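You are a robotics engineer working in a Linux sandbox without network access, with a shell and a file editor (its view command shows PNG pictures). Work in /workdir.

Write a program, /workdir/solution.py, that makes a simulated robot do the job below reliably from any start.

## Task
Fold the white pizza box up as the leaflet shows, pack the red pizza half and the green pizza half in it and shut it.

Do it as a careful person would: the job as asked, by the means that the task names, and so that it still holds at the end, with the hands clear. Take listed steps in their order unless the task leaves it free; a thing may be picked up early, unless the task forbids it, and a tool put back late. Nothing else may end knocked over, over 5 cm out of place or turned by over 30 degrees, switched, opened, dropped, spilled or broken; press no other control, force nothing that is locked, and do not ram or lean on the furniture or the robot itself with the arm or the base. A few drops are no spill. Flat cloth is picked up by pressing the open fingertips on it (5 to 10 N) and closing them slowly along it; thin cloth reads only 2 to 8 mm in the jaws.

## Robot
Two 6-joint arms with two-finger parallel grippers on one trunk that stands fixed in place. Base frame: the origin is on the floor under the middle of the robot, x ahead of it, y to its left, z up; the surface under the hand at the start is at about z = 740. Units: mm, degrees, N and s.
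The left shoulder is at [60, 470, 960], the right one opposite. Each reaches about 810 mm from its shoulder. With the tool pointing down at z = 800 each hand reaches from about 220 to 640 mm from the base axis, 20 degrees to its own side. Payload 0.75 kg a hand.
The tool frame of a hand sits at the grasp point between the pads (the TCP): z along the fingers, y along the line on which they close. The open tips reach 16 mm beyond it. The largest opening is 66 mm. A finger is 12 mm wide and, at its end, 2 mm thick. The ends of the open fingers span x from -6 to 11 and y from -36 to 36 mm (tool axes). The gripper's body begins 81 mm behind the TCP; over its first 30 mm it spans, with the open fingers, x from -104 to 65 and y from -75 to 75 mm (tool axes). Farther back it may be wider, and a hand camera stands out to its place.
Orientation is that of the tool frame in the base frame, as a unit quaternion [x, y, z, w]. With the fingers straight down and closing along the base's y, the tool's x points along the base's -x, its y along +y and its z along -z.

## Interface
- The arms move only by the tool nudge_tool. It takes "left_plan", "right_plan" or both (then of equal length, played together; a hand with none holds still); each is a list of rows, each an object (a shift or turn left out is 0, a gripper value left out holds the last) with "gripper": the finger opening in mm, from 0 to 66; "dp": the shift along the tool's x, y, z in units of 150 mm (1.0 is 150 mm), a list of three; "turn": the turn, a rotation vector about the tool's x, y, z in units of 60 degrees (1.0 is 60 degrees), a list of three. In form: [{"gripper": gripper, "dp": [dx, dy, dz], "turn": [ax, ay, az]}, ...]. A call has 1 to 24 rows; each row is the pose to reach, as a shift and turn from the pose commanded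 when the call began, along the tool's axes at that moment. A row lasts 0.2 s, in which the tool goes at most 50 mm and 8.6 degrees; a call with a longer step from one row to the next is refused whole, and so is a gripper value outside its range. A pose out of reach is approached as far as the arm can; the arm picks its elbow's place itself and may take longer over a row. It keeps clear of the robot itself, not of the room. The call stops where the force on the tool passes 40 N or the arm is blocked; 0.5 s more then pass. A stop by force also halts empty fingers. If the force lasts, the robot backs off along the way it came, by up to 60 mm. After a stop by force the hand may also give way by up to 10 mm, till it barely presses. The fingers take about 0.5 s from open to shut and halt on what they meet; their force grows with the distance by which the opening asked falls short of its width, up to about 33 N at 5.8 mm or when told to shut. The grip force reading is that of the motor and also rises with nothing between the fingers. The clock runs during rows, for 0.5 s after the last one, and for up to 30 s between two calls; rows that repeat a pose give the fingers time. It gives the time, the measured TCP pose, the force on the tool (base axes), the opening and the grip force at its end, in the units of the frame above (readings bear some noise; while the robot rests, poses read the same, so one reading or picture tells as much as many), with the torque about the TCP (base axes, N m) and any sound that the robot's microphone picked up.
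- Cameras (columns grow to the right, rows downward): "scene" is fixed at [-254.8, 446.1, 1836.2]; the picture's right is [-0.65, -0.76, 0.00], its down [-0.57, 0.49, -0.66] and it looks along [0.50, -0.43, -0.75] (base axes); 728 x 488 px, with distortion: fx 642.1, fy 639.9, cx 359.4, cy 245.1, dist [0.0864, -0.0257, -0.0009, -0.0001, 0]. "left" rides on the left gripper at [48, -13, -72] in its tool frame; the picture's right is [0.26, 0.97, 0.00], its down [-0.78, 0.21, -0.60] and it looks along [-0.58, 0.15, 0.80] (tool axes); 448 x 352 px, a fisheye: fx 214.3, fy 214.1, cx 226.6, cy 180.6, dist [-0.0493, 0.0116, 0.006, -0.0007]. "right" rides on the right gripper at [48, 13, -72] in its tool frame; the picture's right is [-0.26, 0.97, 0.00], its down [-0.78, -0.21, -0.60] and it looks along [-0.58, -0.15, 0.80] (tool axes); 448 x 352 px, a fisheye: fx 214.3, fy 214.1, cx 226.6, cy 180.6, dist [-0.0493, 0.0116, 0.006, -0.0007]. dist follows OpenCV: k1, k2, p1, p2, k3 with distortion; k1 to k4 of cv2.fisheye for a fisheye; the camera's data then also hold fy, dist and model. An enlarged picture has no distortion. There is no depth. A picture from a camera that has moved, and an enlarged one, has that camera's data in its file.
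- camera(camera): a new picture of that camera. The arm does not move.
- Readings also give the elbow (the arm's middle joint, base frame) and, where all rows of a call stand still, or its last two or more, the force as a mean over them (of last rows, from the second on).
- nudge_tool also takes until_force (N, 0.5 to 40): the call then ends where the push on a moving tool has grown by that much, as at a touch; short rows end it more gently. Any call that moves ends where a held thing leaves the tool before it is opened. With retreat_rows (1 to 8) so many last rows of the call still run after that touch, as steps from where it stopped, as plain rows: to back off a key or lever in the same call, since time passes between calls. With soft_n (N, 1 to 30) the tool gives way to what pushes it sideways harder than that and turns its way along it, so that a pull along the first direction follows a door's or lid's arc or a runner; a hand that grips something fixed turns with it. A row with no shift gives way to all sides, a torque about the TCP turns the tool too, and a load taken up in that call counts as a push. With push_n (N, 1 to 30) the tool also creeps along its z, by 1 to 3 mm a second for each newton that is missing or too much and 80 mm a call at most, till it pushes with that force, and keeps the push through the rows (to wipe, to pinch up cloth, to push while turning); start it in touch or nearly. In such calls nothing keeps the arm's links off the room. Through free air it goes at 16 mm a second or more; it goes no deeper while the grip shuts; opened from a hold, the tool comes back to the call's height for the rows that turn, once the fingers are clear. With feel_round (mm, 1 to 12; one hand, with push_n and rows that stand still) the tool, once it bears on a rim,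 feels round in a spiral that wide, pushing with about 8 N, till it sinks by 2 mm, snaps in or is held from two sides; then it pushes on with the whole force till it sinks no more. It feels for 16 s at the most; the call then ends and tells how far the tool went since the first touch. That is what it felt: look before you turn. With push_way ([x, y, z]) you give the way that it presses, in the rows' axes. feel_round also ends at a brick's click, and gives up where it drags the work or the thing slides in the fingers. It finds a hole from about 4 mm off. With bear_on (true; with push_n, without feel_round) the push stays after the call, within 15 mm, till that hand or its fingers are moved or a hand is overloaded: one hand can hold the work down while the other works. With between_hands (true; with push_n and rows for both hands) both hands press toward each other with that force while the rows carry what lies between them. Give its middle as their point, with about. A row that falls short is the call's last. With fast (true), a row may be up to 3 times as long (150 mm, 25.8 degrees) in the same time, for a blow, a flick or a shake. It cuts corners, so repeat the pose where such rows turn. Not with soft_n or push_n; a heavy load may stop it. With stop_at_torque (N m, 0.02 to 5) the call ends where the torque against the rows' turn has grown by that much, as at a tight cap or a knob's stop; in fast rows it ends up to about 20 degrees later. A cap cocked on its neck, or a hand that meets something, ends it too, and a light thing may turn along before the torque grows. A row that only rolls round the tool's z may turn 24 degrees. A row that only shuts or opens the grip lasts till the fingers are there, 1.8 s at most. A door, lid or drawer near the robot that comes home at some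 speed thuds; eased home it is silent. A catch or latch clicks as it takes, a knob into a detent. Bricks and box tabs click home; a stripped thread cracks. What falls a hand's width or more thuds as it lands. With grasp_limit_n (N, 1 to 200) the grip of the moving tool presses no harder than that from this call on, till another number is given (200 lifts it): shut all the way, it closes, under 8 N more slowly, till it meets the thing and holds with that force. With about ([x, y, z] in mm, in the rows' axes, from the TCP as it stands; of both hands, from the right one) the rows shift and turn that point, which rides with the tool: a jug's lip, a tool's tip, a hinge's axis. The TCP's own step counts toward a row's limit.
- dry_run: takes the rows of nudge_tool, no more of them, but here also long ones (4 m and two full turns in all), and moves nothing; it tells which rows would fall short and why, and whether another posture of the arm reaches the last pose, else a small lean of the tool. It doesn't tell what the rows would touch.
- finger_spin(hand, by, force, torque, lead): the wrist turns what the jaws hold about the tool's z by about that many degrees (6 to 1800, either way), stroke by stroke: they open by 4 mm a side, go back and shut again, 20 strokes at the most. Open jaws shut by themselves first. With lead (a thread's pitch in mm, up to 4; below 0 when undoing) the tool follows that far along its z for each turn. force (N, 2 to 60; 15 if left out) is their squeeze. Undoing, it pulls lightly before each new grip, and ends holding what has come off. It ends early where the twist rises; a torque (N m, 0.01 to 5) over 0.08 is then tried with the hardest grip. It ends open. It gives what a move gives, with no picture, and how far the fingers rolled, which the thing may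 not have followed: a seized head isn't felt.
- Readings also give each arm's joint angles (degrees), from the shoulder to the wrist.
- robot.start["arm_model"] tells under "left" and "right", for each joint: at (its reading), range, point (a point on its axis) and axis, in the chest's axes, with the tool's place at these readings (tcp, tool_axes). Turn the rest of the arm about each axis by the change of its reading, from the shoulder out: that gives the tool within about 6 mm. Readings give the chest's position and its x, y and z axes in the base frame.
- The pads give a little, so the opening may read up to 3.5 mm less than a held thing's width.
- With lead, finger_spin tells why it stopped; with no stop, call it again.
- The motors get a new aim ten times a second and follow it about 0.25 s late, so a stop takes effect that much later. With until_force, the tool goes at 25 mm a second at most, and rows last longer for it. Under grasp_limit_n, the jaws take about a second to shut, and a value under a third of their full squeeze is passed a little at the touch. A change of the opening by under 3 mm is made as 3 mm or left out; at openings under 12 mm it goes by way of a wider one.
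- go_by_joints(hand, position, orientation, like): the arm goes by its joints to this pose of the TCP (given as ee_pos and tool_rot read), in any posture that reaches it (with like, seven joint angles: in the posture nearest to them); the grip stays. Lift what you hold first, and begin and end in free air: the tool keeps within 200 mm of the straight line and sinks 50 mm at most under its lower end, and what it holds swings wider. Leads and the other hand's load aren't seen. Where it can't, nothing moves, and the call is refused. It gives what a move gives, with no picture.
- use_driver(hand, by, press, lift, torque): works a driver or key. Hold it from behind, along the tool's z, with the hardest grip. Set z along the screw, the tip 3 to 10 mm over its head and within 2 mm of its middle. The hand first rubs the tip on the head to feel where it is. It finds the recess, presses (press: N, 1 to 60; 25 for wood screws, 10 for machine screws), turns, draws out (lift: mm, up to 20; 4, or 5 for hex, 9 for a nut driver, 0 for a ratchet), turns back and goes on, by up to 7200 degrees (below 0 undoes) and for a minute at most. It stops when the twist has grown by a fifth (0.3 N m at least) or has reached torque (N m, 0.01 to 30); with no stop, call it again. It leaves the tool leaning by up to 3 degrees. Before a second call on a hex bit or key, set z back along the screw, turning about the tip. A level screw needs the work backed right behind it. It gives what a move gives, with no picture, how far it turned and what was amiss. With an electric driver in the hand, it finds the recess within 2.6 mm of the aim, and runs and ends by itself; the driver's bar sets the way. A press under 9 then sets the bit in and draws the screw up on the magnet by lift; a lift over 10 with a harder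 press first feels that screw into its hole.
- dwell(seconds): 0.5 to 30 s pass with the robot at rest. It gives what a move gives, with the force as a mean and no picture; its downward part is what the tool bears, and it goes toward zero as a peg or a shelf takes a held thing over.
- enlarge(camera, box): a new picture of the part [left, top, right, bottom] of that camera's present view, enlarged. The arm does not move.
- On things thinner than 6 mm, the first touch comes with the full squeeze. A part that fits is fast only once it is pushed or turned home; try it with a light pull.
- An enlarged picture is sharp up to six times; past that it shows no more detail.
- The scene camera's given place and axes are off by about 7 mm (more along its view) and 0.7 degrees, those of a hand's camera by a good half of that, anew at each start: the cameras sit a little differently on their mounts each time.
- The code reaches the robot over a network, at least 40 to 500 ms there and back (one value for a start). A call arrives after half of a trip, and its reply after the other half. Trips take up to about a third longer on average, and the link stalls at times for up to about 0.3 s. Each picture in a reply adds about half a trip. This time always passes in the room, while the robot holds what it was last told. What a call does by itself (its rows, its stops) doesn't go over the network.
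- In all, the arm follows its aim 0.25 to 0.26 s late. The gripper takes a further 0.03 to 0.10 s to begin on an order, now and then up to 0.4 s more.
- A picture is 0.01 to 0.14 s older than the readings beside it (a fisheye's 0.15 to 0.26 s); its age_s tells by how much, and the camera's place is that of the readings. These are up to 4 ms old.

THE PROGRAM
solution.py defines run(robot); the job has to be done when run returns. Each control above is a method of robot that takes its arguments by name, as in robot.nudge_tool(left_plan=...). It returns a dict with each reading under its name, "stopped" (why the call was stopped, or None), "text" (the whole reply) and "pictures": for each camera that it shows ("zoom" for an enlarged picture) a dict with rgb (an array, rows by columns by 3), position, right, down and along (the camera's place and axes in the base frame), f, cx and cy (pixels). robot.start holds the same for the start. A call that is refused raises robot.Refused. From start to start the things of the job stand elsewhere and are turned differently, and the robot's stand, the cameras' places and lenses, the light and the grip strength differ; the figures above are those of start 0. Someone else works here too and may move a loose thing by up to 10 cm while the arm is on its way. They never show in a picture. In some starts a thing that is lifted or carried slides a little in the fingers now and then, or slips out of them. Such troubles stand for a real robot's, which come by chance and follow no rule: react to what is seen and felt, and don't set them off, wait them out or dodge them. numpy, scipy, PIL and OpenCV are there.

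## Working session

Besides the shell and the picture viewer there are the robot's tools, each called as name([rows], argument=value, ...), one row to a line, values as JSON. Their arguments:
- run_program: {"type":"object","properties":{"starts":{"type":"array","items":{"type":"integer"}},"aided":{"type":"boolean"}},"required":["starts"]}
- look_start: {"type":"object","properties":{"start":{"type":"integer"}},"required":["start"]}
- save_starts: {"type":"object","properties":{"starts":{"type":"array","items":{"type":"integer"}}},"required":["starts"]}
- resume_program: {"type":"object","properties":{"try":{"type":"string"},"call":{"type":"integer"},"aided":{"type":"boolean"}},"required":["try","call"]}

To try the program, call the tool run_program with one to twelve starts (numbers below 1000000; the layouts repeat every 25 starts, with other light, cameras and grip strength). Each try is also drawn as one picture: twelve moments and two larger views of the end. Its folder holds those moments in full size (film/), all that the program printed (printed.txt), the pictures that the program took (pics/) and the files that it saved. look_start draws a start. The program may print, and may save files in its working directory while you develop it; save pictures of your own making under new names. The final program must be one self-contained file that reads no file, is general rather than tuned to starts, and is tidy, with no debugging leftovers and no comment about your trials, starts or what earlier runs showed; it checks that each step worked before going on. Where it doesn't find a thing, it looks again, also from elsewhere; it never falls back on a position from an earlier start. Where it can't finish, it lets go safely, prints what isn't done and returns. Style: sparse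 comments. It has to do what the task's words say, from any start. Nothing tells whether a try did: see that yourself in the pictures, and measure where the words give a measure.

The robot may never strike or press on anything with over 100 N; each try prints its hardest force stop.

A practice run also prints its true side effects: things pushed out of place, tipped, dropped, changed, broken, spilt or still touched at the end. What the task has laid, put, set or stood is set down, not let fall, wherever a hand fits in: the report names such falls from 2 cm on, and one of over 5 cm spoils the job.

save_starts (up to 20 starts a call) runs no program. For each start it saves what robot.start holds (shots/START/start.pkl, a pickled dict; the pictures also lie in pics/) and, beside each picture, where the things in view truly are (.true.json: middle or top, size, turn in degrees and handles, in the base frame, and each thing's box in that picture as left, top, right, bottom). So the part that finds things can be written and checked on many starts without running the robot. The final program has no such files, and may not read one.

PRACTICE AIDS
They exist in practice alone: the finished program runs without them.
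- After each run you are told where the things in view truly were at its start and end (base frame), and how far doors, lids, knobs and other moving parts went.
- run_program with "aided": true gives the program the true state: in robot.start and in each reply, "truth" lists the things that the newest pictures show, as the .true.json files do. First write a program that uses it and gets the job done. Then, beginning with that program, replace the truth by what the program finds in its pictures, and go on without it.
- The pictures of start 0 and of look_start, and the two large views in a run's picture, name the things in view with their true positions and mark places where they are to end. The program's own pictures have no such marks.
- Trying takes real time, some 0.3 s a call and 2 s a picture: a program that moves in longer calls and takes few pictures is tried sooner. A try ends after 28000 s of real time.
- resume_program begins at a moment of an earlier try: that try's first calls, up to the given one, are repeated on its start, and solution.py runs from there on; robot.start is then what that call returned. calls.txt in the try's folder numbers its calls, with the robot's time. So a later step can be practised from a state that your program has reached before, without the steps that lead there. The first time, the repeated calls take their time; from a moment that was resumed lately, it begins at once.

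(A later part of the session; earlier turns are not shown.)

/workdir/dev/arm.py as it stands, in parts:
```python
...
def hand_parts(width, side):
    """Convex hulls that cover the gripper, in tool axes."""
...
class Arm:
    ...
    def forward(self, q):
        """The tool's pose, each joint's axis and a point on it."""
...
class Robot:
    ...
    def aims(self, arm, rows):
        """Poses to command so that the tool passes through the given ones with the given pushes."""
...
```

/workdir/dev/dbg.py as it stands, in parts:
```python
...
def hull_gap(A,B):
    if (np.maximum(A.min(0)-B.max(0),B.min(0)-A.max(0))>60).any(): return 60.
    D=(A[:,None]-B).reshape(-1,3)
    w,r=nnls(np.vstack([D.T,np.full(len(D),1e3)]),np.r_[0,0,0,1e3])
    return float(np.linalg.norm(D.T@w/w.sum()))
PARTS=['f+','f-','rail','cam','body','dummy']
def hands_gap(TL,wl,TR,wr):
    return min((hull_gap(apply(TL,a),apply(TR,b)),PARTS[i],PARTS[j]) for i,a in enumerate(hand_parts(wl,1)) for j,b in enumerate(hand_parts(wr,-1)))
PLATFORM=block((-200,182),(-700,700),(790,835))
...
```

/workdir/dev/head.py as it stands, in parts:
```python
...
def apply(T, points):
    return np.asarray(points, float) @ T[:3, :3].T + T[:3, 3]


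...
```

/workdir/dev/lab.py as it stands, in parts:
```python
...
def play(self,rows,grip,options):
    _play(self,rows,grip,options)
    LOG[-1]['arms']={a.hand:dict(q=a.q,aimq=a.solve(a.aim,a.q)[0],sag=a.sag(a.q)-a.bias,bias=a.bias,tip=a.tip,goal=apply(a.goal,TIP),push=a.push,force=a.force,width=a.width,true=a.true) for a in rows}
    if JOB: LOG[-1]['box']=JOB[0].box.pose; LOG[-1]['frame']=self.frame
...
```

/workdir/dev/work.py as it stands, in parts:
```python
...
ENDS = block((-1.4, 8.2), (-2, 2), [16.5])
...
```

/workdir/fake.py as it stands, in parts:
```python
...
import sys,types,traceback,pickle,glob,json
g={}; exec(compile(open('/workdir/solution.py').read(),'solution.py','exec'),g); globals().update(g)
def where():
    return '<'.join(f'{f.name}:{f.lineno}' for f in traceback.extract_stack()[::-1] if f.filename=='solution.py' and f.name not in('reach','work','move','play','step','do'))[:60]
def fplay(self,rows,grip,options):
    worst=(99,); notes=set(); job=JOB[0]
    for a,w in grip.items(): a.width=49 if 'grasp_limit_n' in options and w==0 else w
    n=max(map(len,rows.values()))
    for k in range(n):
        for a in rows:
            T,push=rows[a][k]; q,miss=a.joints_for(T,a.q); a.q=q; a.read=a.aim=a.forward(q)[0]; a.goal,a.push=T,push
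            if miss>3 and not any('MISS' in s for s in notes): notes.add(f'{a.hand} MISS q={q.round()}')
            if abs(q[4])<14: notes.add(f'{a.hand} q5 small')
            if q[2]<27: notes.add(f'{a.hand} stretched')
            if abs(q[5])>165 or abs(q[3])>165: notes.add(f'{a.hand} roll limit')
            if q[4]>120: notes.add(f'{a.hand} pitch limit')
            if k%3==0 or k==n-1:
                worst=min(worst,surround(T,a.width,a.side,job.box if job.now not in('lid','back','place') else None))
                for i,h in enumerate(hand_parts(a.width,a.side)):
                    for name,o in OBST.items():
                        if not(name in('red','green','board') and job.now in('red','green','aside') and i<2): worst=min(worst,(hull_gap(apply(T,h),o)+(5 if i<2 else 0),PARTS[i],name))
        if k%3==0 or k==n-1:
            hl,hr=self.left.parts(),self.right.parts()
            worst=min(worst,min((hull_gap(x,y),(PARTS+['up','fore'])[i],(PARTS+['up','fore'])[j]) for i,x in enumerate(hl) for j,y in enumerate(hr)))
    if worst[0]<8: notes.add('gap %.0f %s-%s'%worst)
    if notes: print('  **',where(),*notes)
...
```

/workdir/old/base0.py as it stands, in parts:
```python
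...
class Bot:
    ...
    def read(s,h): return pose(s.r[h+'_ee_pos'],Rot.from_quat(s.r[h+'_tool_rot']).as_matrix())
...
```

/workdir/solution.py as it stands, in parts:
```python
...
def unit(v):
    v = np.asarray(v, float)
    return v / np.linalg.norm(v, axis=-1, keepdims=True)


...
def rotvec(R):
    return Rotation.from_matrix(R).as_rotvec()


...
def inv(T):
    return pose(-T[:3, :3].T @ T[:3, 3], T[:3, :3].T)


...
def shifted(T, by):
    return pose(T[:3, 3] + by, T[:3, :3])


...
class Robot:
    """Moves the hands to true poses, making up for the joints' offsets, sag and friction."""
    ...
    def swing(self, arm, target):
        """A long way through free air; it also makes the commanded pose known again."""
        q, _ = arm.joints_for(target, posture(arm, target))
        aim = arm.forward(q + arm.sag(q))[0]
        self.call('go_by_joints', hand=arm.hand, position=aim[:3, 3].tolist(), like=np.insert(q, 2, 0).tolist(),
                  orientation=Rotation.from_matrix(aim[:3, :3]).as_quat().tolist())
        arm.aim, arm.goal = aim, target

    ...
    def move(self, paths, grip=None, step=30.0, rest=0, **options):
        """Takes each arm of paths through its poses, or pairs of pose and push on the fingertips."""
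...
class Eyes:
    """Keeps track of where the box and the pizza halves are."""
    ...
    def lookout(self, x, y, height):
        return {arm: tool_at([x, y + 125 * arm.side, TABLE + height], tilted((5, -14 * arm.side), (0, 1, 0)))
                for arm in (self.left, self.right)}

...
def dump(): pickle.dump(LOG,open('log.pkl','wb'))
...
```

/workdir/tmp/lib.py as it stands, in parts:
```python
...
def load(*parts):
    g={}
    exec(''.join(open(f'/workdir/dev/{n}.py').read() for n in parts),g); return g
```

```bash
cd /workdir && python3 - <<'E'
import pickle,glob,re,collections
for f in sorted(glob.glob('runs/05[5-7]*/log.pkl')):
    L=pickle.load(open(f,'rb'))
    n=0
    for e in L:
        t=e['text']
        if 'reach' in t or 'short' in t or 'topped' in t:
            n+=1
            if n<=3: print(f[5:17],e['n'],e['now'],e['where'],'|',[l for l in t.split('\n') if 'reach' in l or 'short' in l or 'topped' in l][0][:430])
    print(f,n,len(L))
print(L[3]['text'])
E
for r in 119 110 122 108 103; do echo == $r; head -c 1500 runs/054_start$r/printed.txt; done
```

```text
055_start108 103 sideR scoop:873<fold_panel:924<fold_side:1065 | left hand out of reach, approached as far as the arm can: row 4 (row 4: the arm would meet the robot's body; short by 10.0 mm and 1.0 degrees)
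055_start108 106 sideR scoop:888<fold_panel:924<fold_side:1065 | left hand out of reach, approached as far as the arm can: row 3 (row 3: the arm would meet the robot's body; short by 4.0 mm and 0.0 degrees)
055_start108 107 sideR turn_up:902<fold_panel:927<fold_side:1065 | left hand out of reach, approached as far as the arm can: row 1 (row 1: the arm would meet the robot's body; short by 17.0 mm and 1.0 degrees)
runs/055_start108/log.pkl 16 42
runs/056_start103/log.pkl 0 44
057_start103 238 front fold_front:1110 | stopped in row 4 (left hand): the held thing left the tool; the commanded pose is now the measured one
runs/057_start103/log.pkl 1 45
taken
== 119
calibration 1.22 [5, 5]
3 start | 304 115 10 
5 place | 333 39 1 
7 place | 334 30 0 
10 sideL | 332 32 2 sideL=95 fearL=-41 bearL=-41
12 place | 360 28 1 
14 place | 361 27 1 bearL=-40
17 sideR | 390 37 -1 sideL=97 bearL=-35
19 place | 373 28 1 bearL=-40
21 place | 371 27 1 
23 place | 368 28 1 
26 sideR | 386 29 -1 sideL=98 sideR=48
28 place | 372 27 0 sideL=96 bearL=-38
30 place | 370 27 0 
32 place | 367 27 0 
35 sideR | 369 29 1 sideL=98 sideR=94 fearR=-37 bearR=-37
37 place | 369 28 1 bearL=-34
39 place | 369 28 1 
41 place | 369 28 1 
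43 place | 368 28 1 
   stopped: stopped in row 3 (right hand): the force on the tool passed its limit at 41 N (t
bearR: stopped in row 3 (right hand): the force on the tool passed its limit at 41 N (the readings are from after the stop); the commanded pose is now the measured one
   stopped: stopped in row 2 (right hand): the held thing left the tool; the commanded pose 
46 bearR | 412 44 0 back=-3 lid=2 bearR=6
48 place | 376 29 -1 sideL=95 bearL=-37
50 place | 368 26 0 
53 bearR | 368 26 0 sideR=88 bearR=90
56 fearR | 368 26 0 fearR=90
58 place | 342 27 0 
60 place | 336 27 0 
   stopped: stopped in row 8 (left hand): the force on the tool passed its limit at 40 N (th
bearL: stopped in row 8 (left hand): the force on the tool passed its limit at 40 N (the readings are from after the stop); the commanded pose is now the measured one
63 bearL | 321 48 7 back=-0 bearL=22
65 place | 330 31 2 back=-2
68 bearL | 330 29 2 sideL=88 bearL=90
71== 110
calibration 0.50 [5, 5]
3 start | 441 -38 12 
5 place | 374 21 3 
7 place | 368 27 1 
10 sideL | 367 28 2 sideL=95 fearL=-41 bearL=-41
13 sideR | 369 28 2 sideR=92 fearR=-37 bearR=-37
15 place | 365 27 1 
18 bearR | 365 26 1 sideR=88 bearR=91
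21 fearR | 366 27 1 fearR=93
   stopped: stopped in row 4 (right hand): the held thing left the tool; the commanded pose 
24 bearL | 346 27 -16 bearL=1
26 place | 362 32 -3 
28 place | 365 31 -2 
31 bearL | 365 30 -2 bearL=89
34 fearL | 365 30 -2 sideL=87 fearL=88
37 front | 369 -1 -3 front=46 top=20 inner=3 sideL=90
39 place | 367 22 0 
   stopped: stopped in row 9 (left hand): the force on the tool passed its limit at 40 N (th
front: stopped in row 9 (left hand): the force on the tool passed its limit at 40 N (the readings are from after the stop); the commanded pose is now the measured one
42 front | 384 9 -1 front=50 top=7 inner=1 sideL=91 sideR=83 bearL=72
44 place | 370 24 -1 
46 place | 368 26 0 
49 bearL | 368 25 0 front=45 sideL=87 bearL=92
   stopped: stopped in row 2 (left hand): the force on the tool passed its limit at 40 N (th
front: stopped in row 2 (left hand): the force on the tool passed its limit at 40 N (the readings are from after the stop); the commanded pose is now the measured one
   stopped: stopped in row 2 (left hand): the held thing left the tool; the commanded pose i
52 front | 378 9 -1 front=47
54 place | 369 22 1 
56 place | 366 26 1 
59 front | 370 -3 0 front=50 top=9 inner=3 sideL=91
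61 place | 366 20 1 
== 122
calibration 1.43 [5, 5]
3 start | 334 145 -24 
5 place | 334 145 -24 
7 place | 334 145 -24 
9 place | 333 142 -25 
11 place | 333 142 -25 
13 place | 333 142 -25 
15 place | 333 142 -25 
17 place | 333 142 -25 
19 place | 333 142 -25 
21 place | 333 142 -25 
23 place | 333 142 -25 
place: the right hand does not reach [303. -22. 951.]
Traceback (most recent call last):
  File "solution.py", line 1394, in run
    try: job.do()
         ~~~~~~^^
  File "solution.py", line 1236, in do
    self.step(name, action)
    ~~~~~~~~~^^^^^^^^^^^^^^
  File "solution.py", line 1348, in step
    _step(job,name,action)
    ~~~~~^^^^^^^^^^^^^^^^^
  File "solution.py", line 1246, in step
    self.look(name)
    ~~~~~~~~~^^^^^^
  File "solution.py", line 1355, in truth_look
    job.overview()
    ~~~~~~~~~~~~^^
  File "solution.py", line 770, in overview
    self.hover(targets, dict.fromkeys(targets, 66))
    ~~~~~~~~~~^^^^^^^^^^^^^^^^^^^^^^^^^^^^^^^^^^^^^
  File "solution.py", line 836, in hover
    self.bot.move({arm: lifted(arm, arm.goal, height) for arm in targets})
    ~~~~~~~~~~~~~^^^^^^^^^^^^^^^^^^^^^^^^^^^^^^^^^^^^^^^^^^^^^^^^^^^^^^^^^
  File "solution.py", line 363, in move
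    self.play({arm: rows[arm][1:] + rows[arm][-1:] * rest for arm in paths}, grip or {}, options)
calibration 0.65 [5, 5]
3 start | 354 -15 19 
5 place | 362 23 4 
7 place | 362 24 2 
10 sideL | 361 25 3 sideL=95 fearL=-41 bearL=-41
12 place | 362 25 1 
15 sideR | 363 23 1 
18 sideR | 405 5 -2 sideL=84
20 place | 405 5 -2 
22 place | 405 5 -2 
24 place | 405 5 -2 
26 place | 405 5 -2 
28 place | 405 5 -2 
   stopped: stopped in row 3 (right hand): the force on the tool passed its limit at 48 N (t
place: stopped in row 3 (right hand): the force on the tool passed its limit at 48 N (the readings are from after the stop); the commanded pose is now the measured one
30 place | 405 5 -2 
32 place | 369 27 0 
34 place | 366 27 0 
37 sideL | 366 28 0 sideL=95
   stopped: stopped in row 8 (left hand): the force on the tool passed its limit at 40 N (th
sideR: stopped in row 8 (left hand): the force on the tool passed its limit at 40 N (the readings are from after the stop); the commanded pose is now the measured one
40 sideR | 374 20 2 
42 place | 367 25 1 sideR=13
   stopped: stopped in row 6 (left hand): the force on the tool passed its limit at 40 N (th
sideR: stopped in row 6 (left hand): the force on the tool passed its limit at 40 N (the readings are from after the stop); the commanded pose is now the measured one
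45 sideR | 371 23 2 sideR=14
47 place | 366 27 1 
FAILED sideR
! 366 27 1 sideL=94 sideR=14 fearL=-41 bearL=-41
== 103
calibration 0.51 [5, 5]
3 start | 410 -55 32 
5 place | 370 15 7 
7 place | 364 24 2 
10 sideL | 363 26 3 sideL=95 fearL=-41 bearL=-41
12 place | 363 26 2 
15 sideR | 365 25 2 sideR=94 fearR=-37 bearR=-37
18 bearR | 364 25 2 sideR=88 bearR=90
21 fearR | 365 26 2 fearR=93
24 bearL | 365 26 2 sideL=84 bearL=90
27 fearL | 365 26 2 sideL=87 fearL=91
   stopped: stopped in row 3 (left hand): the held thing left the tool; the commanded pose i
   stopped: stopped in row 5 (left hand): the held thing left the tool; the commanded pose i
30 front | 369 26 2 front=51 top=57 inner=56 sideL=91 sideR=90 fearL=89 fearR=89
32 place | 366 28 1 
35 front | 370 29 2 front=15 top=52 inner=52 sideR=92 fearL=91
37 place | 366 27 0 
40 front | 368 27 1 front=13 top=51 fearR=91 bearL=92
42 place | 366 28 0 bearL=88
45 front | 366 29 1 fearL=94 bearL=85
FAILED front
! 366 29 1 front=13 top=51 inner=51 sideL=92 sideR=92 fearL=94 fearR=93 bearL=85 bearR=90
```

```bash
cd /workdir && python3 - <<'E'
import pickle,glob,re,collections
L=pickle.load(open('runs/055_start108/log.pkl','rb'))
for e in L:
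    t=e['text']
    if 'reach' in t: print(e['n'],e['rows'],[l for l in t.split('\n') if 'reach' in l][0][:250].replace('hand out of reach, approached as far as the arm can','..').replace("the arm would meet the robot's","~"))
for f in sorted(glob.glob('runs/054*/ck_3.pkl')+glob.glob('runs/050*/ck_3.pkl')):
    s=pickle.load(open(f,'rb'))
    import numpy as np; np.set_printoptions(precision=1,suppress=True,linewidth=200)
    print(f[5:17],*[f"{h[0]} off {a['offsets']} base {a['base']}" for h,a in s['arms'].items()],'frame',s['frame'])
E
cat runs/058*/printed.txt | cut -c1-260 | tail -8
```

```text
103 10 left ..: row 4 (row 4: ~ body; short by 10.0 mm and 1.0 degrees)
106 6 left ..: row 3 (row 3: ~ body; short by 4.0 mm and 0.0 degrees)
107 1 left ..: row 1 (row 1: ~ body; short by 17.0 mm and 1.0 degrees)
111 9 left ..: row 1 (row 1: ~ body; short by 6.0 mm and 0.0 degrees)
112 18 left ..: row 1 (row 1: ~ body; short by 12.0 mm and 2.0 degrees)
114 9 left ..: row 1 (row 1: ~ body; short by 5.0 mm and 1.0 degrees)
115 7 left ..: row 1 (row 1: ~ body; short by 4.0 mm and 1.0 degrees)
116 7 left ..: row 1 (row 1: ~ body; short by 3.0 mm and 0.0 degrees)
117 7 left ..: row 1 (row 1: ~ body; short by 3.0 mm and 0.0 degrees)
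118 7 left ..: row 1 (row 1: ~ body; short by 3.0 mm and 0.0 degrees)
119 7 left ..: row 1 (row 1: ~ body; short by 3.0 mm and 0.0 degrees)
120 7 left ..: row 1 (row 1: ~ body; short by 4.0 mm and 0.0 degrees)
121 7 left ..: row 1 (row 1: ~ body; short by 3.0 mm and 0.0 degrees)
122 7 left ..: row 1 (row 1: ~ body; short by 3.0 mm and 0.0 degrees)
123 7 left ..: row 1 (row 1: ~ body; short by 3.0 mm and 0.0 degrees)
124 7 left ..: row 1 (row 1: ~ body; short by 4.0 mm and 0.0 degrees)
050_start5/c l off [-1.3 -0.1  0.3  2.   1.2 -1.8] base [1.1 0.6 0.6] r off [ 2.7  0.2 -0.6 -4.6 -2.5 -2.2] base [-1.1 -0.6 -1.9] frame [2.2 3.6 0. ]
054_start103 l off [ 1.2  0.1  0.2 -3.5 -0.3  0.9] base [-0.1 -3.2 -0.3] r off [ 0.9  0.1  0.2 -3.4  0.   1.2] base [0.1 3.3 1.2] frame [ 0.4 -1.4  0. ]
054_start108 l off [-1.3 -0.2 -0.   2.2  0.1 -1.2] base [ 0.7  1.5 -1. ] r off [ 0.8  0.2 -0.4  0.3 -3.3 -2.9] base [-0.8 -1.6  0.8] frame [6.2 3.8 0. ]
054_start110 l off [ 0.6  0.1  0.  -2.9  0.9  0.8] base [ 0.2 -2.  -0.3] r off [ 1.1  0.2  0.1 -2.1 -1.5  0.3] base [-0.2  2.   2. ] frame [0.7 2.6 0. ]
054_start119 l off [ 1.9 -0.1 -0.6 -1.2 -3.6  0.2] base [-0.9  1.7 -1.9] r off [-0.6 -0.1 -0.3  0.5  1.3 -0.8] base [ 0.8 -1.6 -0.5] frame [ 4.9 -3.   0. ]
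054_start122 l off [-1.  -0.2  0.2  2.7  0.4 -1. ] base [ 0.   2.8 -0.5] r off [-0.9 -0.3 -0.2  4.2 -0.6 -2.3] base [-0.  -2.8 -1.3] frame [-1.7  0.7  0. ]
054_start124 l off [-0.6 -0.1  0.1 -0.1  1.1 -2.7] base [ 0.3  1.4 -0.3] r off [-0.  -0.1  0.4  3.  -3.1 -1.5] base [-0.3 -1.5  0.7] frame [-0.4  5.2  0. ]
(5, -22) (0, 1) 27 755 edge 258.9 (0.0, 'rail')
(5, -22) (0, 1) 27 765 edge 242.7 (0.0, 'f-')
(5, -22) (0, 1) 120 745 edge 259.9 (0.0, 'rail')
(5, -22) (0, 1) -60 745 edge 259.9 (0.0, 'rail')
(0, -5) (0, 1) 100 745 edge 249.8 (0.5, 'rail')
(5, -22) (-1, 0) 27 745 edge 243.7 (0.0, 'cam')
(5, -22) (-1, 0) 27 765 edge 205.1 (0.0, 'f+')
hands -18.359375 (1.6261380398979074e-14, 'dummy', 'dummy') left hand would fall short: row 1 (row 1: the arm would meet the other arm; short by 6.0 mm and 0.0 degrees; no clear posture reaches the last pose from here; it does with the tool turned by [0.0, -14
```

```bash
cd /workdir && python3 - <<'E'
import pickle,glob,re,collections,numpy as np
np.set_printoptions(precision=1,suppress=True,linewidth=200)
L=pickle.load(open('runs/055_start108/log.pkl','rb'))
last=0
for e in L:
    t=e['text']; m=re.search(r'clock: ([\d.]+)',t)
    if not m: continue
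    c=float(m[1])
    if 100<=e['n']<=116: print(e['n'],e['name'],'rows',e['rows'],'dt %.1f'%(c-last),re.findall(r'row \d+ \(|short by [\d.]+',t),*[(h[0],(a['aimq']-a['q']-a['sag'])[:3]) for h,a in e.get('arms',{}).items()])
    last=c
print([e['text'] for e in L if e['n']==103][0][:700])
E
```

```text
101 nudge_tool rows 1 dt 1.4 [] ('l', array([-0. ,  0.5, -0.3]))
102 nudge_tool rows 1 dt 1.0 [] ('l', array([ 0.2,  0.1, -0.3]))
103 nudge_tool rows 10 dt 1.6 ['row 4 (', 'short by 10.0'] ('l', array([-4.8,  0.2, -1.2])) ('r', array([2.5, 3.7, 2.8]))
104 nudge_tool rows 14 dt 3.7 [] ('l', array([-5.2, -1.2, -1.4])) ('r', array([2.4, 2.6, 2.6]))
105 nudge_tool rows 4 dt 1.6 [] ('l', array([-5.1, -1.2, -1.4])) ('r', array([2.4, 2.6, 2.3]))
106 nudge_tool rows 6 dt 1.4 ['row 3 (', 'short by 4.0'] ('l', array([-1.1, -1.7,  1.4])) ('r', array([-0.2,  2.3,  1.5]))
107 nudge_tool rows 1 dt 1.0 ['row 1 (', 'short by 17.0'] ('l', array([-2.5,  1. ,  2.1]))
108 nudge_tool rows 1 dt 1.0 [] ('l', array([-2.7,  1.2,  2.3]))
109 nudge_tool rows 1 dt 1.0 [] ('l', array([-2.8,  1.3,  2.4]))
110 nudge_tool rows 1 dt 1.0 [] ('l', array([-3. ,  1.4,  2.5]))
111 nudge_tool rows 9 dt 1.1 ['row 1 (', 'short by 6.0'] ('l', array([-7.4,  1.9,  0.7])) ('r', array([2.2, 3.9, 2.4]))
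112 nudge_tool rows 18 dt 1.0 ['row 1 (', 'short by 12.0'] ('l', array([-8.3, -1. , -2.8])) ('r', array([0.3, 2.7, 1.1]))
113 nudge_tool rows 3 dt 1.4 [] ('l', array([-8.1, -1.1, -2.8])) ('r', array([0.6, 3.5, 1. ]))
114 nudge_tool rows 9 dt 1.1 ['row 1 (', 'short by 5.0'] ('l', array([-10.3,   5. ,  -5.9])) ('r', array([0. , 3.4, 0.9]))
115 nudge_tool rows 7 dt 1.0 ['row 1 (', 'short by 4.0'] ('l', array([-10.5,   5.2,  -5.8])) ('r', array([0.7, 3.8, 1. ]))
116 nudge_tool rows 7 dt 1.0 ['row 1 (', 'short by 3.0'] ('l', array([-10.7,   5.5,  -5.7])) ('r', array([0.8, 3.8, 1. ]))
clock: 181.9
left_ee_pos: [259.0, 17.7, 760.1]
left_tool_rot: [0.705, 0.683, -0.095, 0.165]
left_force: [-2.5, 4.3, 4.1]
left_torque: [0.12, 0.05, 0.03]
left_width: 65.7
left_finger_force: 0.0
left_joint angles: [64.6, 35.4, 0.0, 103.1, 12.0, 20.5, -37.8]
left_elbow: [154.9, 268.9, 1170.2]
left hand out of reach, approached as far as the arm can: row 4 (row 4: the arm would meet the robot's body; short by 10.0 mm and 1.0 degrees)
right_ee_pos: [402.2, 3.8, 754.4]
right_tool_rot: [0.707, 0.671, 0.105, -0.199]
right_force: [-5.1, -7.3, 22.8]
right_torque: [0.27, -0.19, -0.09]
right_width: 0.0
right_finger_force: 16.5
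right_joint angles: [46.8, 53.9, 0.0, 67.2, 30.0, 48.9, 121.7]
right_elbow: [
```

```bash
cd /workdir
python3 - <<'E'
s=open('fake.py').read()
s=s.replace("    n=max(map(len,rows.values()))\n","    n=max(map(len,rows.values())); near=(99,)\n    try: aims={a:self.aims(a,rows[a]) for a in rows}\n    except Retry: aims={a:[T for T,_ in rows[a]] for a in rows}\n")
s=s.replace("a.read=a.aim=a.forward(q)[0];","a.read=a.forward(q)[0]; a.aim=aims[a][k];")
s=s.replace("    if worst[0]<8:","""            near=min(near,hands_gap(self.left.aim,self.left.width,self.right.aim,self.right.width)+(k,n),*[(hull_gap(apply(a.aim,h),PLATFORM),PARTS[i],'platform',k,n) for a in rows for i,h in enumerate(hand_parts(a.width,a.side))])
    if near[0]<20: notes.add('aim %.0f %s-%s row %d/%d'%near)
    if worst[0]<8:""")
open('fake.py','w').write(s)
E
./mk && python3 fake.py 5 -v
```

```text
layout 5
place
sideL
  ** scoop:892<<genexpr>:943<fold_panel:943<fold_side:1084 aim 0 rail-cam row 9/10
  ** scoop:900<<genexpr>:943<fold_panel:943<fold_side:1084 aim 0 f--cam row 13/14
  ** scoop:900<<genexpr>:943<fold_panel:943<fold_side:1084 aim 0 f--cam row 3/4
  ** scoop:907<<genexpr>:943<fold_panel:943<fold_side:1084 aim 14 f--rail row 0/6
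  ** turn_up:923<fold_panel:946<fold_side:1084 aim 4 rail-cam row 8/9
  ** turn_up:924<fold_panel:946<fold_side:1084 aim 10 rail-cam row 0/18
  ** turn_up:928<fold_panel:946<fold_side:1084 gap 4 rail-cam
  ** turn_up:936<fold_panel:946<fold_side:1084 gap 4 rail-cam
  ** release:873 aim 18 f--rail row 6/8
  ** hover:855<overview:789 gap 3 rail-cam aim 0 rail-cam row 1/2
  ** hover:856<overview:789 aim 1 f--f+ row 0/20 gap 7 f--f+
sideR
  ** pin:864<fold_panel:941<fold_side:1084 aim 19 f+-rail row 0/2
  ** pin:867<fold_panel:941<fold_side:1084 aim 5 rail-platform row 2/3 gap 7 rail-platform
  ** scoop:891<<genexpr>:943<fold_panel:943<fold_side:1084 aim 12 rail-platform row 0/1 gap 7 rail-platform
  ** scoop:892<<genexpr>:943<fold_panel:943<fold_side:1084 aim 7 rail-platform row 3/10 gap 6 rail-platform
  ** scoop:900<<genexpr>:943<fold_panel:943<fold_side:1084 aim 6 f+-f- row 3/14
  ** scoop:900<<genexpr>:943<fold_panel:943<fold_side:1084 aim 11 f+-cam row 3/4
  ** scoop:907<<genexpr>:943<fold_panel:943<fold_side:1084 aim 18 rail-platform row 5/6 gap 7 rail-platform
  ** turn_up:921<fold_panel:946<fold_side:1084 aim 9 rail-platform row 0/1 gap 6 rail-platform
  ** turn_up:923<fold_panel:946<fold_side:1084 aim 6 rail-platform row 3/9 gap 5 rail-platform
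  ** turn_up:924<fold_panel:946<fold_side:1084 aim 18 f+-f- row 0/18
  ** release:873 aim 18 f+-rail row 6/8
  ** hover:855<overview:789 aim 19 dummy-rail row 1/2
  ** hover:856<overview:789 aim 12 f+-f- row 0/21
bearR
  ** fold_ear:1099 gap 8 rail-platform aim 9 rail-platform row 1/2
  ** fold_ear:1101 aim 14 rail-platform row 0/19 gap 8 rail-platform
fearR
  ** fold_ear:1099 aim 7 rail-platform row 1/2 gap 6 rail-platform
  ** fold_ear:1101 aim 9 rail-platform row 0/19 gap 6 rail-platform
bearL
fearL
  ** fold_ear:1102 left q5 small
front
  ** fold_front:1129 gap 7 rail-cam
  ** fold_front:1129 aim 17 rail-cam row 3/5 gap 5 rail-cam
  ** fold_front:1134 gap 5 rail-cam
  ** fold_front:1134 gap 5 rail-cam
  ** fold_front:1138 gap 6 rail-cam
  ** hover:855<overview:789 aim 4 rail-cam row 1/2
  ** hover:856<overview:789 aim 19 rail-cam row 0/21
top
place
wingL
  ** scoop:892<<genexpr>:943<fold_panel:943<fold_wing:1153 aim 4 cam-rail row 9/10
  ** scoop:900<<genexpr>:943<fold_panel:943<fold_wing:1153 aim 0 cam-f+ row 6/14
  ** scoop:900<<genexpr>:943<fold_panel:943<fold_wing:1153 aim 0 cam-f+ row 0/4
  ** scoop:907<<genexpr>:943<fold_panel:943<fold_wing:1153 aim 16 cam-f+ row 0/6
  ** turn_up:923<fold_panel:946<fold_wing:1153 aim 2 cam-f+ row 8/9
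  ** turn_up:924<fold_panel:946<fold_wing:1153 aim 15 cam-f+ row 0/13
  ** hover:855<overview:789 aim 11 cam-rail row 1/2
  ** hover:856<overview:789 aim 8 f--f+ row 0/20
wingR
  ** pin:867<fold_panel:941<fold_wing:1153 aim 8 rail-platform row 2/3
  ** scoop:891<<genexpr>:943<fold_panel:943<fold_wing:1153 aim 14 rail-platform row 0/1
  ** scoop:892<<genexpr>:943<fold_panel:943<fold_wing:1153 aim 9 cam-f- row 9/10
  ** scoop:900<<genexpr>:943<fold_panel:943<fold_wing:1153 aim 7 f+-f- row 3/14
  ** scoop:900<<genexpr>:943<fold_panel:943<fold_wing:1153 aim 6 cam-f- row 3/4
  ** scoop:907<<genexpr>:943<fold_panel:943<fold_wing:1153 gap 5 rail-platform aim 12 rail-platform row 5/6
  ** turn_up:921<fold_panel:946<fold_wing:1153 aim 10 rail-platform row 0/1
  ** turn_up:923<fold_panel:946<fold_wing:1153 gap 8 rail-platform aim 7 rail-platform row 3/9
  ** turn_up:924<fold_panel:946<fold_wing:1153 aim 18 f+-f- row 0/13
  ** hover:855<overview:789 aim 20 rail-dummy row 1/2
  ** hover:856<overview:789 aim 14 f+-f- row 0/21
flap
  ** scoop:892<<genexpr>:943<fold_panel:943<fold_flap:1158 aim 18 cam-rail row 9/10
  ** scoop:900<<genexpr>:943<fold_panel:943<fold_flap:1158 aim 16 cam-f+ row 13/14
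  ** scoop:900<<genexpr>:943<fold_panel:943<fold_flap:1158 aim 15 cam-f+ row 3/4
  ** turn_up:928<fold_panel:946<fold_flap:1158 aim 19 cam-f+ row 8/9
back
place
red
   plan red left lean 34 grip [0.  4.3 9.3] side 10 via [131.    8.   48.5] 0.1s
aside
  ** shift_aside:1067 aim 11 cam-platform row 1/2
green
   plan green right lean 25 grip [ 0.  -5.3  6.4] side 6 via [115.5 -36.5 -41.5] 0.1s
lid
```

```bash
cd /workdir && python3 - <<'E'
s=open('fake.py').read()
s=s.replace("            near=min(near,hands_gap(","            hg=hands_gap(self.left.aim,self.left.width,self.right.aim,self.right.width); key=(job.now,where().split('<')[0])\n            if hg[0]<PAIRS.get(key,[(20,)])[0][0]: PAIRS[key]=(hg,self.left.aim,self.left.width,self.right.aim,self.right.width)\n            near=min(near,hands_gap(")
s=s.replace("def fplay","PAIRS={}\ndef fplay")
s+="pickle.dump(PAIRS,open('/workdir/tmp/pairs.pkl','wb'))\n"
open('fake.py','w').write(s)
E
python3 fake.py 5 >/dev/null; cat > tmp/exp.py <<'E'

def run(robot):
    bot=Robot(robot); job=Eyes.__new__(Eyes); job.left,job.right=bot.left,bot.right
    for a,T in job.lookout(350,-20,200).items(): bot.swing(a,T)
    for key,(hg,TL,wl,TR,wr) in PAIRS:
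        TL,TR=np.array(TL),np.array(TR)
        best=None
        for i,a in enumerate(hand_parts(wl,1)):
            for j,b in enumerate(hand_parts(wr,-1)): pass
        d=unit((apply(TL,[0,0,-70])-apply(TR,[0,0,-70]))*[1,1,0])
        seps=np.arange(44,-45,-4)
        plans={}
        for arm,T,w,s in ((bot.left,TL,wl,.5),(bot.right,TR,wr,-.5)):
            Ds=[inv(arm.aim)@shifted(T,d*s*k+[40,0,0]) for k in seps]
            plans[arm.hand+'_plan']=[{'gripper':float(w),'dp':(D[:3,3]/150).tolist(),'turn':(np.degrees(rotvec(D[:3,:3]))/60).tolist()} for D in Ds]
        t=robot.dry_run(**plans)['text']; m=re.search(r'row (\d+) \(|rows (\d+)',t)
        k=seps[int(m[1] or m[2])-1] if m else None
        zero=next((s for s in seps if hands_gap(shifted(TL,d*s/2),wl,shifted(TR,-d*s/2),wr)[0]<.1),None)
        print(*key,'%.0f %s-%s'%tuple(hg),'hull zero at',zero,'clip at',k,re.findall(r'meet [^;]*',t)[:1])
E
python3 - <<'E'
import pickle,numpy as np
P=pickle.load(open('/workdir/tmp/pairs.pkl','rb'))
L=[(k,((round(v[0][0],1),)+v[0][1:],v[1].round(4).tolist(),float(v[2]),v[3].round(4).tolist(),float(v[4]))) for k,v in P.items() if 'hover' not in k[1] and 'release' not in k[1]]
print(len(L))
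open('/workdir/solution.py','a').write('\nPAIRS='+repr(L)+open('/workdir/tmp/exp.py').read())
E
```

```text
25
```

run_program(starts=[108])

```text
start 108: the program ran to its end; ended at 11 s after 27 calls; force stops 0; side effects: none; picture: runs/059_start108/film.png
truly, at the start (base frame, mm): white pizza box middle [348.0, -19.0, 741.0], turned -161.0 degrees; red pizza half middle [603.0, -25.0, 756.0], turned 90.0 degrees; white pizza box inside top [348.0, -20.0, 743.0], turned -161.0 degrees; green pizza half middle [603.0, -115.0, 756.0], turned -90.0 degrees; white pizza box wall top middle [309.0, 92.0, 741.0], turned to -0.0 degrees (shut 90.0, open 0.0); white pizza box front wall middle [317.0, 68.0, 741.0], turned to -0.0 degrees (shut 90.0, open 0.0); white pizza box inner wall middle [300.0, 116.0, 741.0], turned to 0.0 degrees (shut 90.0, open 0.0); white pizza box left front ear middle [410.0, 103.0, 741.0], turned to -0.0 degrees (shut 90.0, open 0.0); white pizza box right back ear middle [284.0, -137.0, 741.0], turned to 0.0 degrees (shut 90.0, open 0.0); white pizza box right front ear middle [223.0, 37.0, 741.0], turned to -0.0 degrees (shut 90.0, open 0.0); white pizza box left side middle [441.0, 14.0, 741.0], turned to -0.0 degrees (shut 90.0, open 0.0); white pizza box back wall middle [378.0, -105.0, 741.0], turned to -0.0 degrees (shut 90.0, open 0.0); white pizza box right lid wing middle [324.0, -219.0, 741.0], turned to 0.0 degrees (shut 90.0, open 0.0); white pizza box lid middle [407.0, -187.0, 741.0], turned to -0.0 degrees (shut 90.0, open 0.0); white pizza box right side middle [254.0, -52.0, 741.0], turned to -0.0 degrees (shut 90.0, open 0.0); white pizza box lid flap middle [434.0, -264.0, 741.0], turned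 to 0.0 degrees (shut 90.0, open 0.0)
truly, at the end (base frame, mm): white pizza box middle [348.0, -19.0, 741.0], turned -161.0 degrees; red pizza half middle [603.0, -25.0, 756.0], turned 90.0 degrees; white pizza box inside top [348.0, -20.0, 743.0], turned -161.0 degrees; green pizza half middle [603.0, -115.0, 756.0], turned -90.0 degrees; white pizza box wall top middle [309.0, 92.0, 741.0], turned to -0.0 degrees (shut 90.0, open 0.0); white pizza box inner wall middle [300.0, 116.0, 741.0], turned to 0.0 degrees (shut 90.0, open 0.0); white pizza box front wall middle [317.0, 68.0, 741.0], turned to -0.0 degrees (shut 90.0, open 0.0); white pizza box left front ear middle [410.0, 103.0, 741.0], turned to -0.0 degrees (shut 90.0, open 0.0); white pizza box back wall middle [378.0, -105.0, 741.0], turned to -0.0 degrees (shut 90.0, open 0.0); white pizza box right back ear middle [284.0, -137.0, 741.0], turned to 0.0 degrees (shut 90.0, open 0.0); white pizza box lid middle [407.0, -187.0, 741.0], turned to -0.0 degrees (shut 90.0, open 0.0); white pizza box right lid wing middle [324.0, -219.0, 741.0], turned to 0.0 degrees (shut 90.0, open 0.0); white pizza box left side middle [441.0, 14.0, 741.0], turned to -0.0 degrees (shut 90.0, open 0.0); white pizza box right side middle [254.0, -52.0, 741.0], turned to -0.0 degrees (shut 90.0, open 0.0); white pizza box right front ear middle [223.0, 37.0, 741.0], turned to -0.0 degrees (shut 90.0, open 0.0); white pizza box left back ear middle [471.0, -72.0, 741.0], turned to 0.0 degrees (shut 90.0, open 0.0)
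truly, parts that move: white pizza box wall top turns from 90 (shut) to 0 (open) degrees: -0 at the start, -0 to -0 on the way, -0 at the end; white pizza box front wall turns from 90 (shut) to 0 (open) degrees: -0 at the start, -0 to -0 on the way, -0 at the end; white pizza box inner wall turns from 90 (shut) to 0 (open) degrees: 0 at the start, 0 to 0 on the way, 0 at the end; white pizza box left front ear turns from 90 (shut) to 0 (open) degrees: -0 at the start, -0 to -0 on the way, -0 at the end; white pizza box right back ear turns from 90 (shut) to 0 (open) degrees: 0 at the start, 0 to 0 on the way, 0 at the end; white pizza box right front ear turns from 90 (shut) to 0 (open) degrees: -0 at the start, -0 to -0 on the way, -0 at the end; white pizza box left side turns from 90 (shut) to 0 (open) degrees: -0 at the start, -0 to -0 on the way, -0 at the end; white pizza box back wall turns from 90 (shut) to 0 (open) degrees: -0 at the start, -0 to -0 on the way, -0 at the end
sideL scoop:892 0 rail-cam hull zero at 12 clip at None []
sideL scoop:900 0 f--cam hull zero at 0 clip at None []
sideL scoop:907 14 f--rail hull zero at -24 clip at None []
sideL turn_up:923 4 rail-cam hull zero at -8 clip at None []
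sideL turn_up:924 10 rail-cam hull zero at -16 clip at None []
sideR pin:864 19 f+-rail hull zero at -32 clip at None []
sideR scoop:892 9 f+-f- hull zero at -12 clip at None []
sideR scoop:900 6 f+-f- hull zero at -12 clip at None []
sideR scoop:907 19 f+-f- hull zero at -24 clip at None []
sideR turn_up:923 15 f+-f- hull zero at -20 clip at None []
sideR turn_up:924 18 f+-f- hull zero at -24 clip at None []
front fold_front:1129 17 rail-cam hull zero at -32 clip at None []
wingL scoop:892 4 cam-rail hull zero at -8 clip at None []
wingL scoop:900 0 cam-f+ hull zero at 8 clip at None []
wingL scoop:907 16 cam-f+ hull zero at -20 clip at None []
wingL turn_up:923 2 cam-f+ hull zero at -4 clip at None []
wingL turn_up:924 15 cam-f+ hull zero at -20 clip at None []
wingR scoop:892 9 cam-f- hull zero at -16 clip at None []
wingR scoop:900 6 cam-f- hull zero at -12 clip at None []
wingR scoop:907 14 f+-f- hull zero at -20 clip at None []
wingR turn_up:923 16 cam-f- hull zero at -24 clip at None []
wingR turn_up:924 18 f+-f- hull zero at -24 clip at None []
flap scoop:892 18 cam-rail hull zero at -24 clip at None []
flap scoop:900 15 cam-f+ hull zero at -16 clip at None []
flap turn_up:928 19 cam-f+ hull zero at -24 clip at None []
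```

```bash
cd /workdir && ./mk && cat > tmp/exp.py <<'E'

def run(robot):
    bot=Robot(robot); job=Eyes.__new__(Eyes); job.left,job.right=bot.left,bot.right
    for a,T in job.lookout(350,20,200).items(): bot.swing(a,shifted(T,[0,60*a.side,0]))
    for key,(hg,TL,wl,TR,wr) in PAIRS:
        TL,TR=(shifted(np.array(T),[20,0,120]) for T in (TL,TR))
        TL[:3,:3],TR[:3,:3]=(Rotation.from_matrix(T[:3,:3]).as_matrix() for T in (TL,TR))
        bot.swing(bot.right,TR); bot.move({bot.right:TR},{bot.right:wr},rest=3)
        off=bot.right.read[:3,3]-TR[:3,3]
        d=unit((apply(TL,[0,0,-70])-apply(TR,[0,0,-70]))*[1,1,0])
        seps=np.arange(44,-45,-4); arm=bot.left
        Ds=[inv(arm.aim)@shifted(TL,d*k+off) for k in seps]
        t=robot.dry_run(left_plan=[{'gripper':float(wl),'dp':(D[:3,3]/150).tolist(),'turn':(np.degrees(rotvec(D[:3,:3]))/60).tolist()} for D in Ds])['text']; m=re.search(r'rows? (\d+)',t)
        k=seps[int(m[1])-1] if m else None
        zero=next((s for s in seps if hands_gap(shifted(TL,d*s),wl,TR,wr)[0]<.1),None)
        print(*key,'%.0f %s-%s'%tuple(hg),'hull zero at',zero,'clip at',k,re.findall(r'meet [^;]*',t)[:1] or t[:60],(bot.right.aim-bot.right.read)[:3,3].round())
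E
python3 - <<'E'
import pickle,numpy as np
P=pickle.load(open('/workdir/tmp/pairs.pkl','rb'))
L=[(k,((round(v[0][0],1),)+v[0][1:],v[1].round(4).tolist(),float(v[2]),v[3].round(4).tolist(),float(v[4]))) for k,v in P.items() if 'hover' not in k[1] and 'release' not in k[1] and v[0][0]<12 or k[0]=='front' and 'hover' not in k[1]]
print(len(L))
open('/workdir/solution.py','a').write('\nPAIRS='+repr(L)+open('/workdir/tmp/exp.py').read())
E
```

```text
12
```

run_program(starts=[108])

```text
start 108: the program ran to its end; ended at 43 s after 38 calls; force stops 0; side effects: none; picture: runs/060_start108/film.png
truly, at the start (base frame, mm): white pizza box middle [348.0, -19.0, 741.0], turned -161.0 degrees; red pizza half middle [603.0, -25.0, 756.0], turned 90.0 degrees; white pizza box inside top [348.0, -20.0, 743.0], turned -161.0 degrees; green pizza half middle [603.0, -115.0, 756.0], turned -90.0 degrees; white pizza box wall top middle [309.0, 92.0, 741.0], turned to -0.0 degrees (shut 90.0, open 0.0); white pizza box front wall middle [317.0, 68.0, 741.0], turned to -0.0 degrees (shut 90.0, open 0.0); white pizza box inner wall middle [300.0, 116.0, 741.0], turned to 0.0 degrees (shut 90.0, open 0.0); white pizza box left front ear middle [410.0, 103.0, 741.0], turned to -0.0 degrees (shut 90.0, open 0.0); white pizza box right back ear middle [284.0, -137.0, 741.0], turned to 0.0 degrees (shut 90.0, open 0.0); white pizza box right front ear middle [223.0, 37.0, 741.0], turned to -0.0 degrees (shut 90.0, open 0.0); white pizza box left side middle [441.0, 14.0, 741.0], turned to -0.0 degrees (shut 90.0, open 0.0); white pizza box back wall middle [378.0, -105.0, 741.0], turned to -0.0 degrees (shut 90.0, open 0.0); white pizza box right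 lid wing middle [324.0, -219.0, 741.0], turned to 0.0 degrees (shut 90.0, open 0.0); white pizza box lid middle [407.0, -187.0, 741.0], turned to -0.0 degrees (shut 90.0, open 0.0); white pizza box right side middle [254.0, -52.0, 741.0], turned to -0.0 degrees (shut 90.0, open 0.0); white pizza box lid flap middle [434.0, -264.0, 741.0], turned to 0.0 degrees (shut 90.0, open 0.0)
truly, at the end (base frame, mm): white pizza box middle [348.0, -19.0, 741.0], turned -161.0 degrees; red pizza half middle [603.0, -25.0, 756.0], turned 90.0 degrees; white pizza box inside top [348.0, -20.0, 743.0], turned -161.0 degrees; green pizza half middle [603.0, -115.0, 756.0], turned -90.0 degrees; white pizza box back wall middle [378.0, -105.0, 741.0], turned to -0.0 degrees (shut 90.0, open 0.0); white pizza box right back ear middle [284.0, -137.0, 741.0], turned to 0.0 degrees (shut 90.0, open 0.0); white pizza box right side middle [254.0, -52.0, 741.0], turned to -0.0 degrees (shut 90.0, open 0.0); white pizza box lid middle [407.0, -187.0, 741.0], turned to -0.0 degrees (shut 90.0, open 0.0); white pizza box left back ear middle [471.0, -72.0, 741.0], turned to 0.0 degrees (shut 90.0, open 0.0); white pizza box left side middle [441.0, 14.0, 741.0], turned to -0.0 degrees (shut 90.0, open 0.0); white pizza box right lid wing middle [324.0, -219.0, 741.0], turned to 0.0 degrees (shut 90.0, open 0.0); white pizza box inner wall middle [300.0, 116.0, 741.0], turned to 0.0 degrees (shut 90.0, open 0.0); white pizza box front wall middle [317.0, 68.0, 741.0], turned to -0.0 degrees (shut 90.0, open 0.0); white pizza box left front ear middle [410.0, 103.0, 741.0], turned to -0.0 degrees (shut 90.0, open 0.0); white pizza box wall top middle [309.0, 92.0, 741.0], turned to -0.0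 degrees (shut 90.0, open 0.0); white pizza box right front ear middle [223.0, 37.0, 741.0], turned to -0.0 degrees (shut 90.0, open 0.0)
truly, parts that move: white pizza box wall top turns from 90 (shut) to 0 (open) degrees: -0 at the start, -0 to -0 on the way, -0 at the end; white pizza box front wall turns from 90 (shut) to 0 (open) degrees: -0 at the start, -0 to -0 on the way, -0 at the end; white pizza box inner wall turns from 90 (shut) to 0 (open) degrees: 0 at the start, 0 to 0 on the way, 0 at the end; white pizza box left front ear turns from 90 (shut) to 0 (open) degrees: -0 at the start, -0 to -0 on the way, -0 at the end; white pizza box right back ear turns from 90 (shut) to 0 (open) degrees: 0 at the start, 0 to 0 on the way, 0 at the end; white pizza box right front ear turns from 90 (shut) to 0 (open) degrees: -0 at the start, -0 to -0 on the way, -0 at the end; white pizza box left side turns from 90 (shut) to 0 (open) degrees: -0 at the start, -0 to -0 on the way, -0 at the end; white pizza box back wall turns from 90 (shut) to 0 (open) degrees: -0 at the start, -0 to -0 on the way, -0 at the end
sideL scoop:892 0 rail-cam hull zero at 12 clip at -36 ['meet the other arm'] [ 2.  8. 11.]
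sideL scoop:900 0 f--cam hull zero at 0 clip at None every row is in reach [ 2.  7. 11.]
sideL turn_up:923 4 rail-cam hull zero at -8 clip at None every row is in reach [ 4.  8. 22.]
sideL turn_up:924 10 rail-cam hull zero at -16 clip at None every row is in reach [-1.  4. 12.]
sideR scoop:892 9 f+-f- hull zero at -12 clip at None every row is in reach [ 6.  4. 12.]
sideR scoop:900 6 f+-f- hull zero at -12 clip at None every row is in reach [ 3.  6. 12.]
front fold_front:1129 17 rail-cam hull zero at -32 clip at None every row is in reach [ 5.  2. 20.]
wingL scoop:892 4 cam-rail hull zero at -8 clip at None every row is in reach [ 9.  4. 24.]
wingL scoop:900 0 cam-f+ hull zero at 8 clip at None every row is in reach [ 3.  8. 25.]
wingL turn_up:923 2 cam-f+ hull zero at -4 clip at None every row is in reach [ 4.  1. 19.]
wingR scoop:892 9 cam-f- hull zero at -16 clip at None every row is in reach [-0.  4. 14.]
wingR scoop:900 6 cam-f- hull zero at -12 clip at -40 ['meet the other arm'] [ 6.  4. 19.]
```

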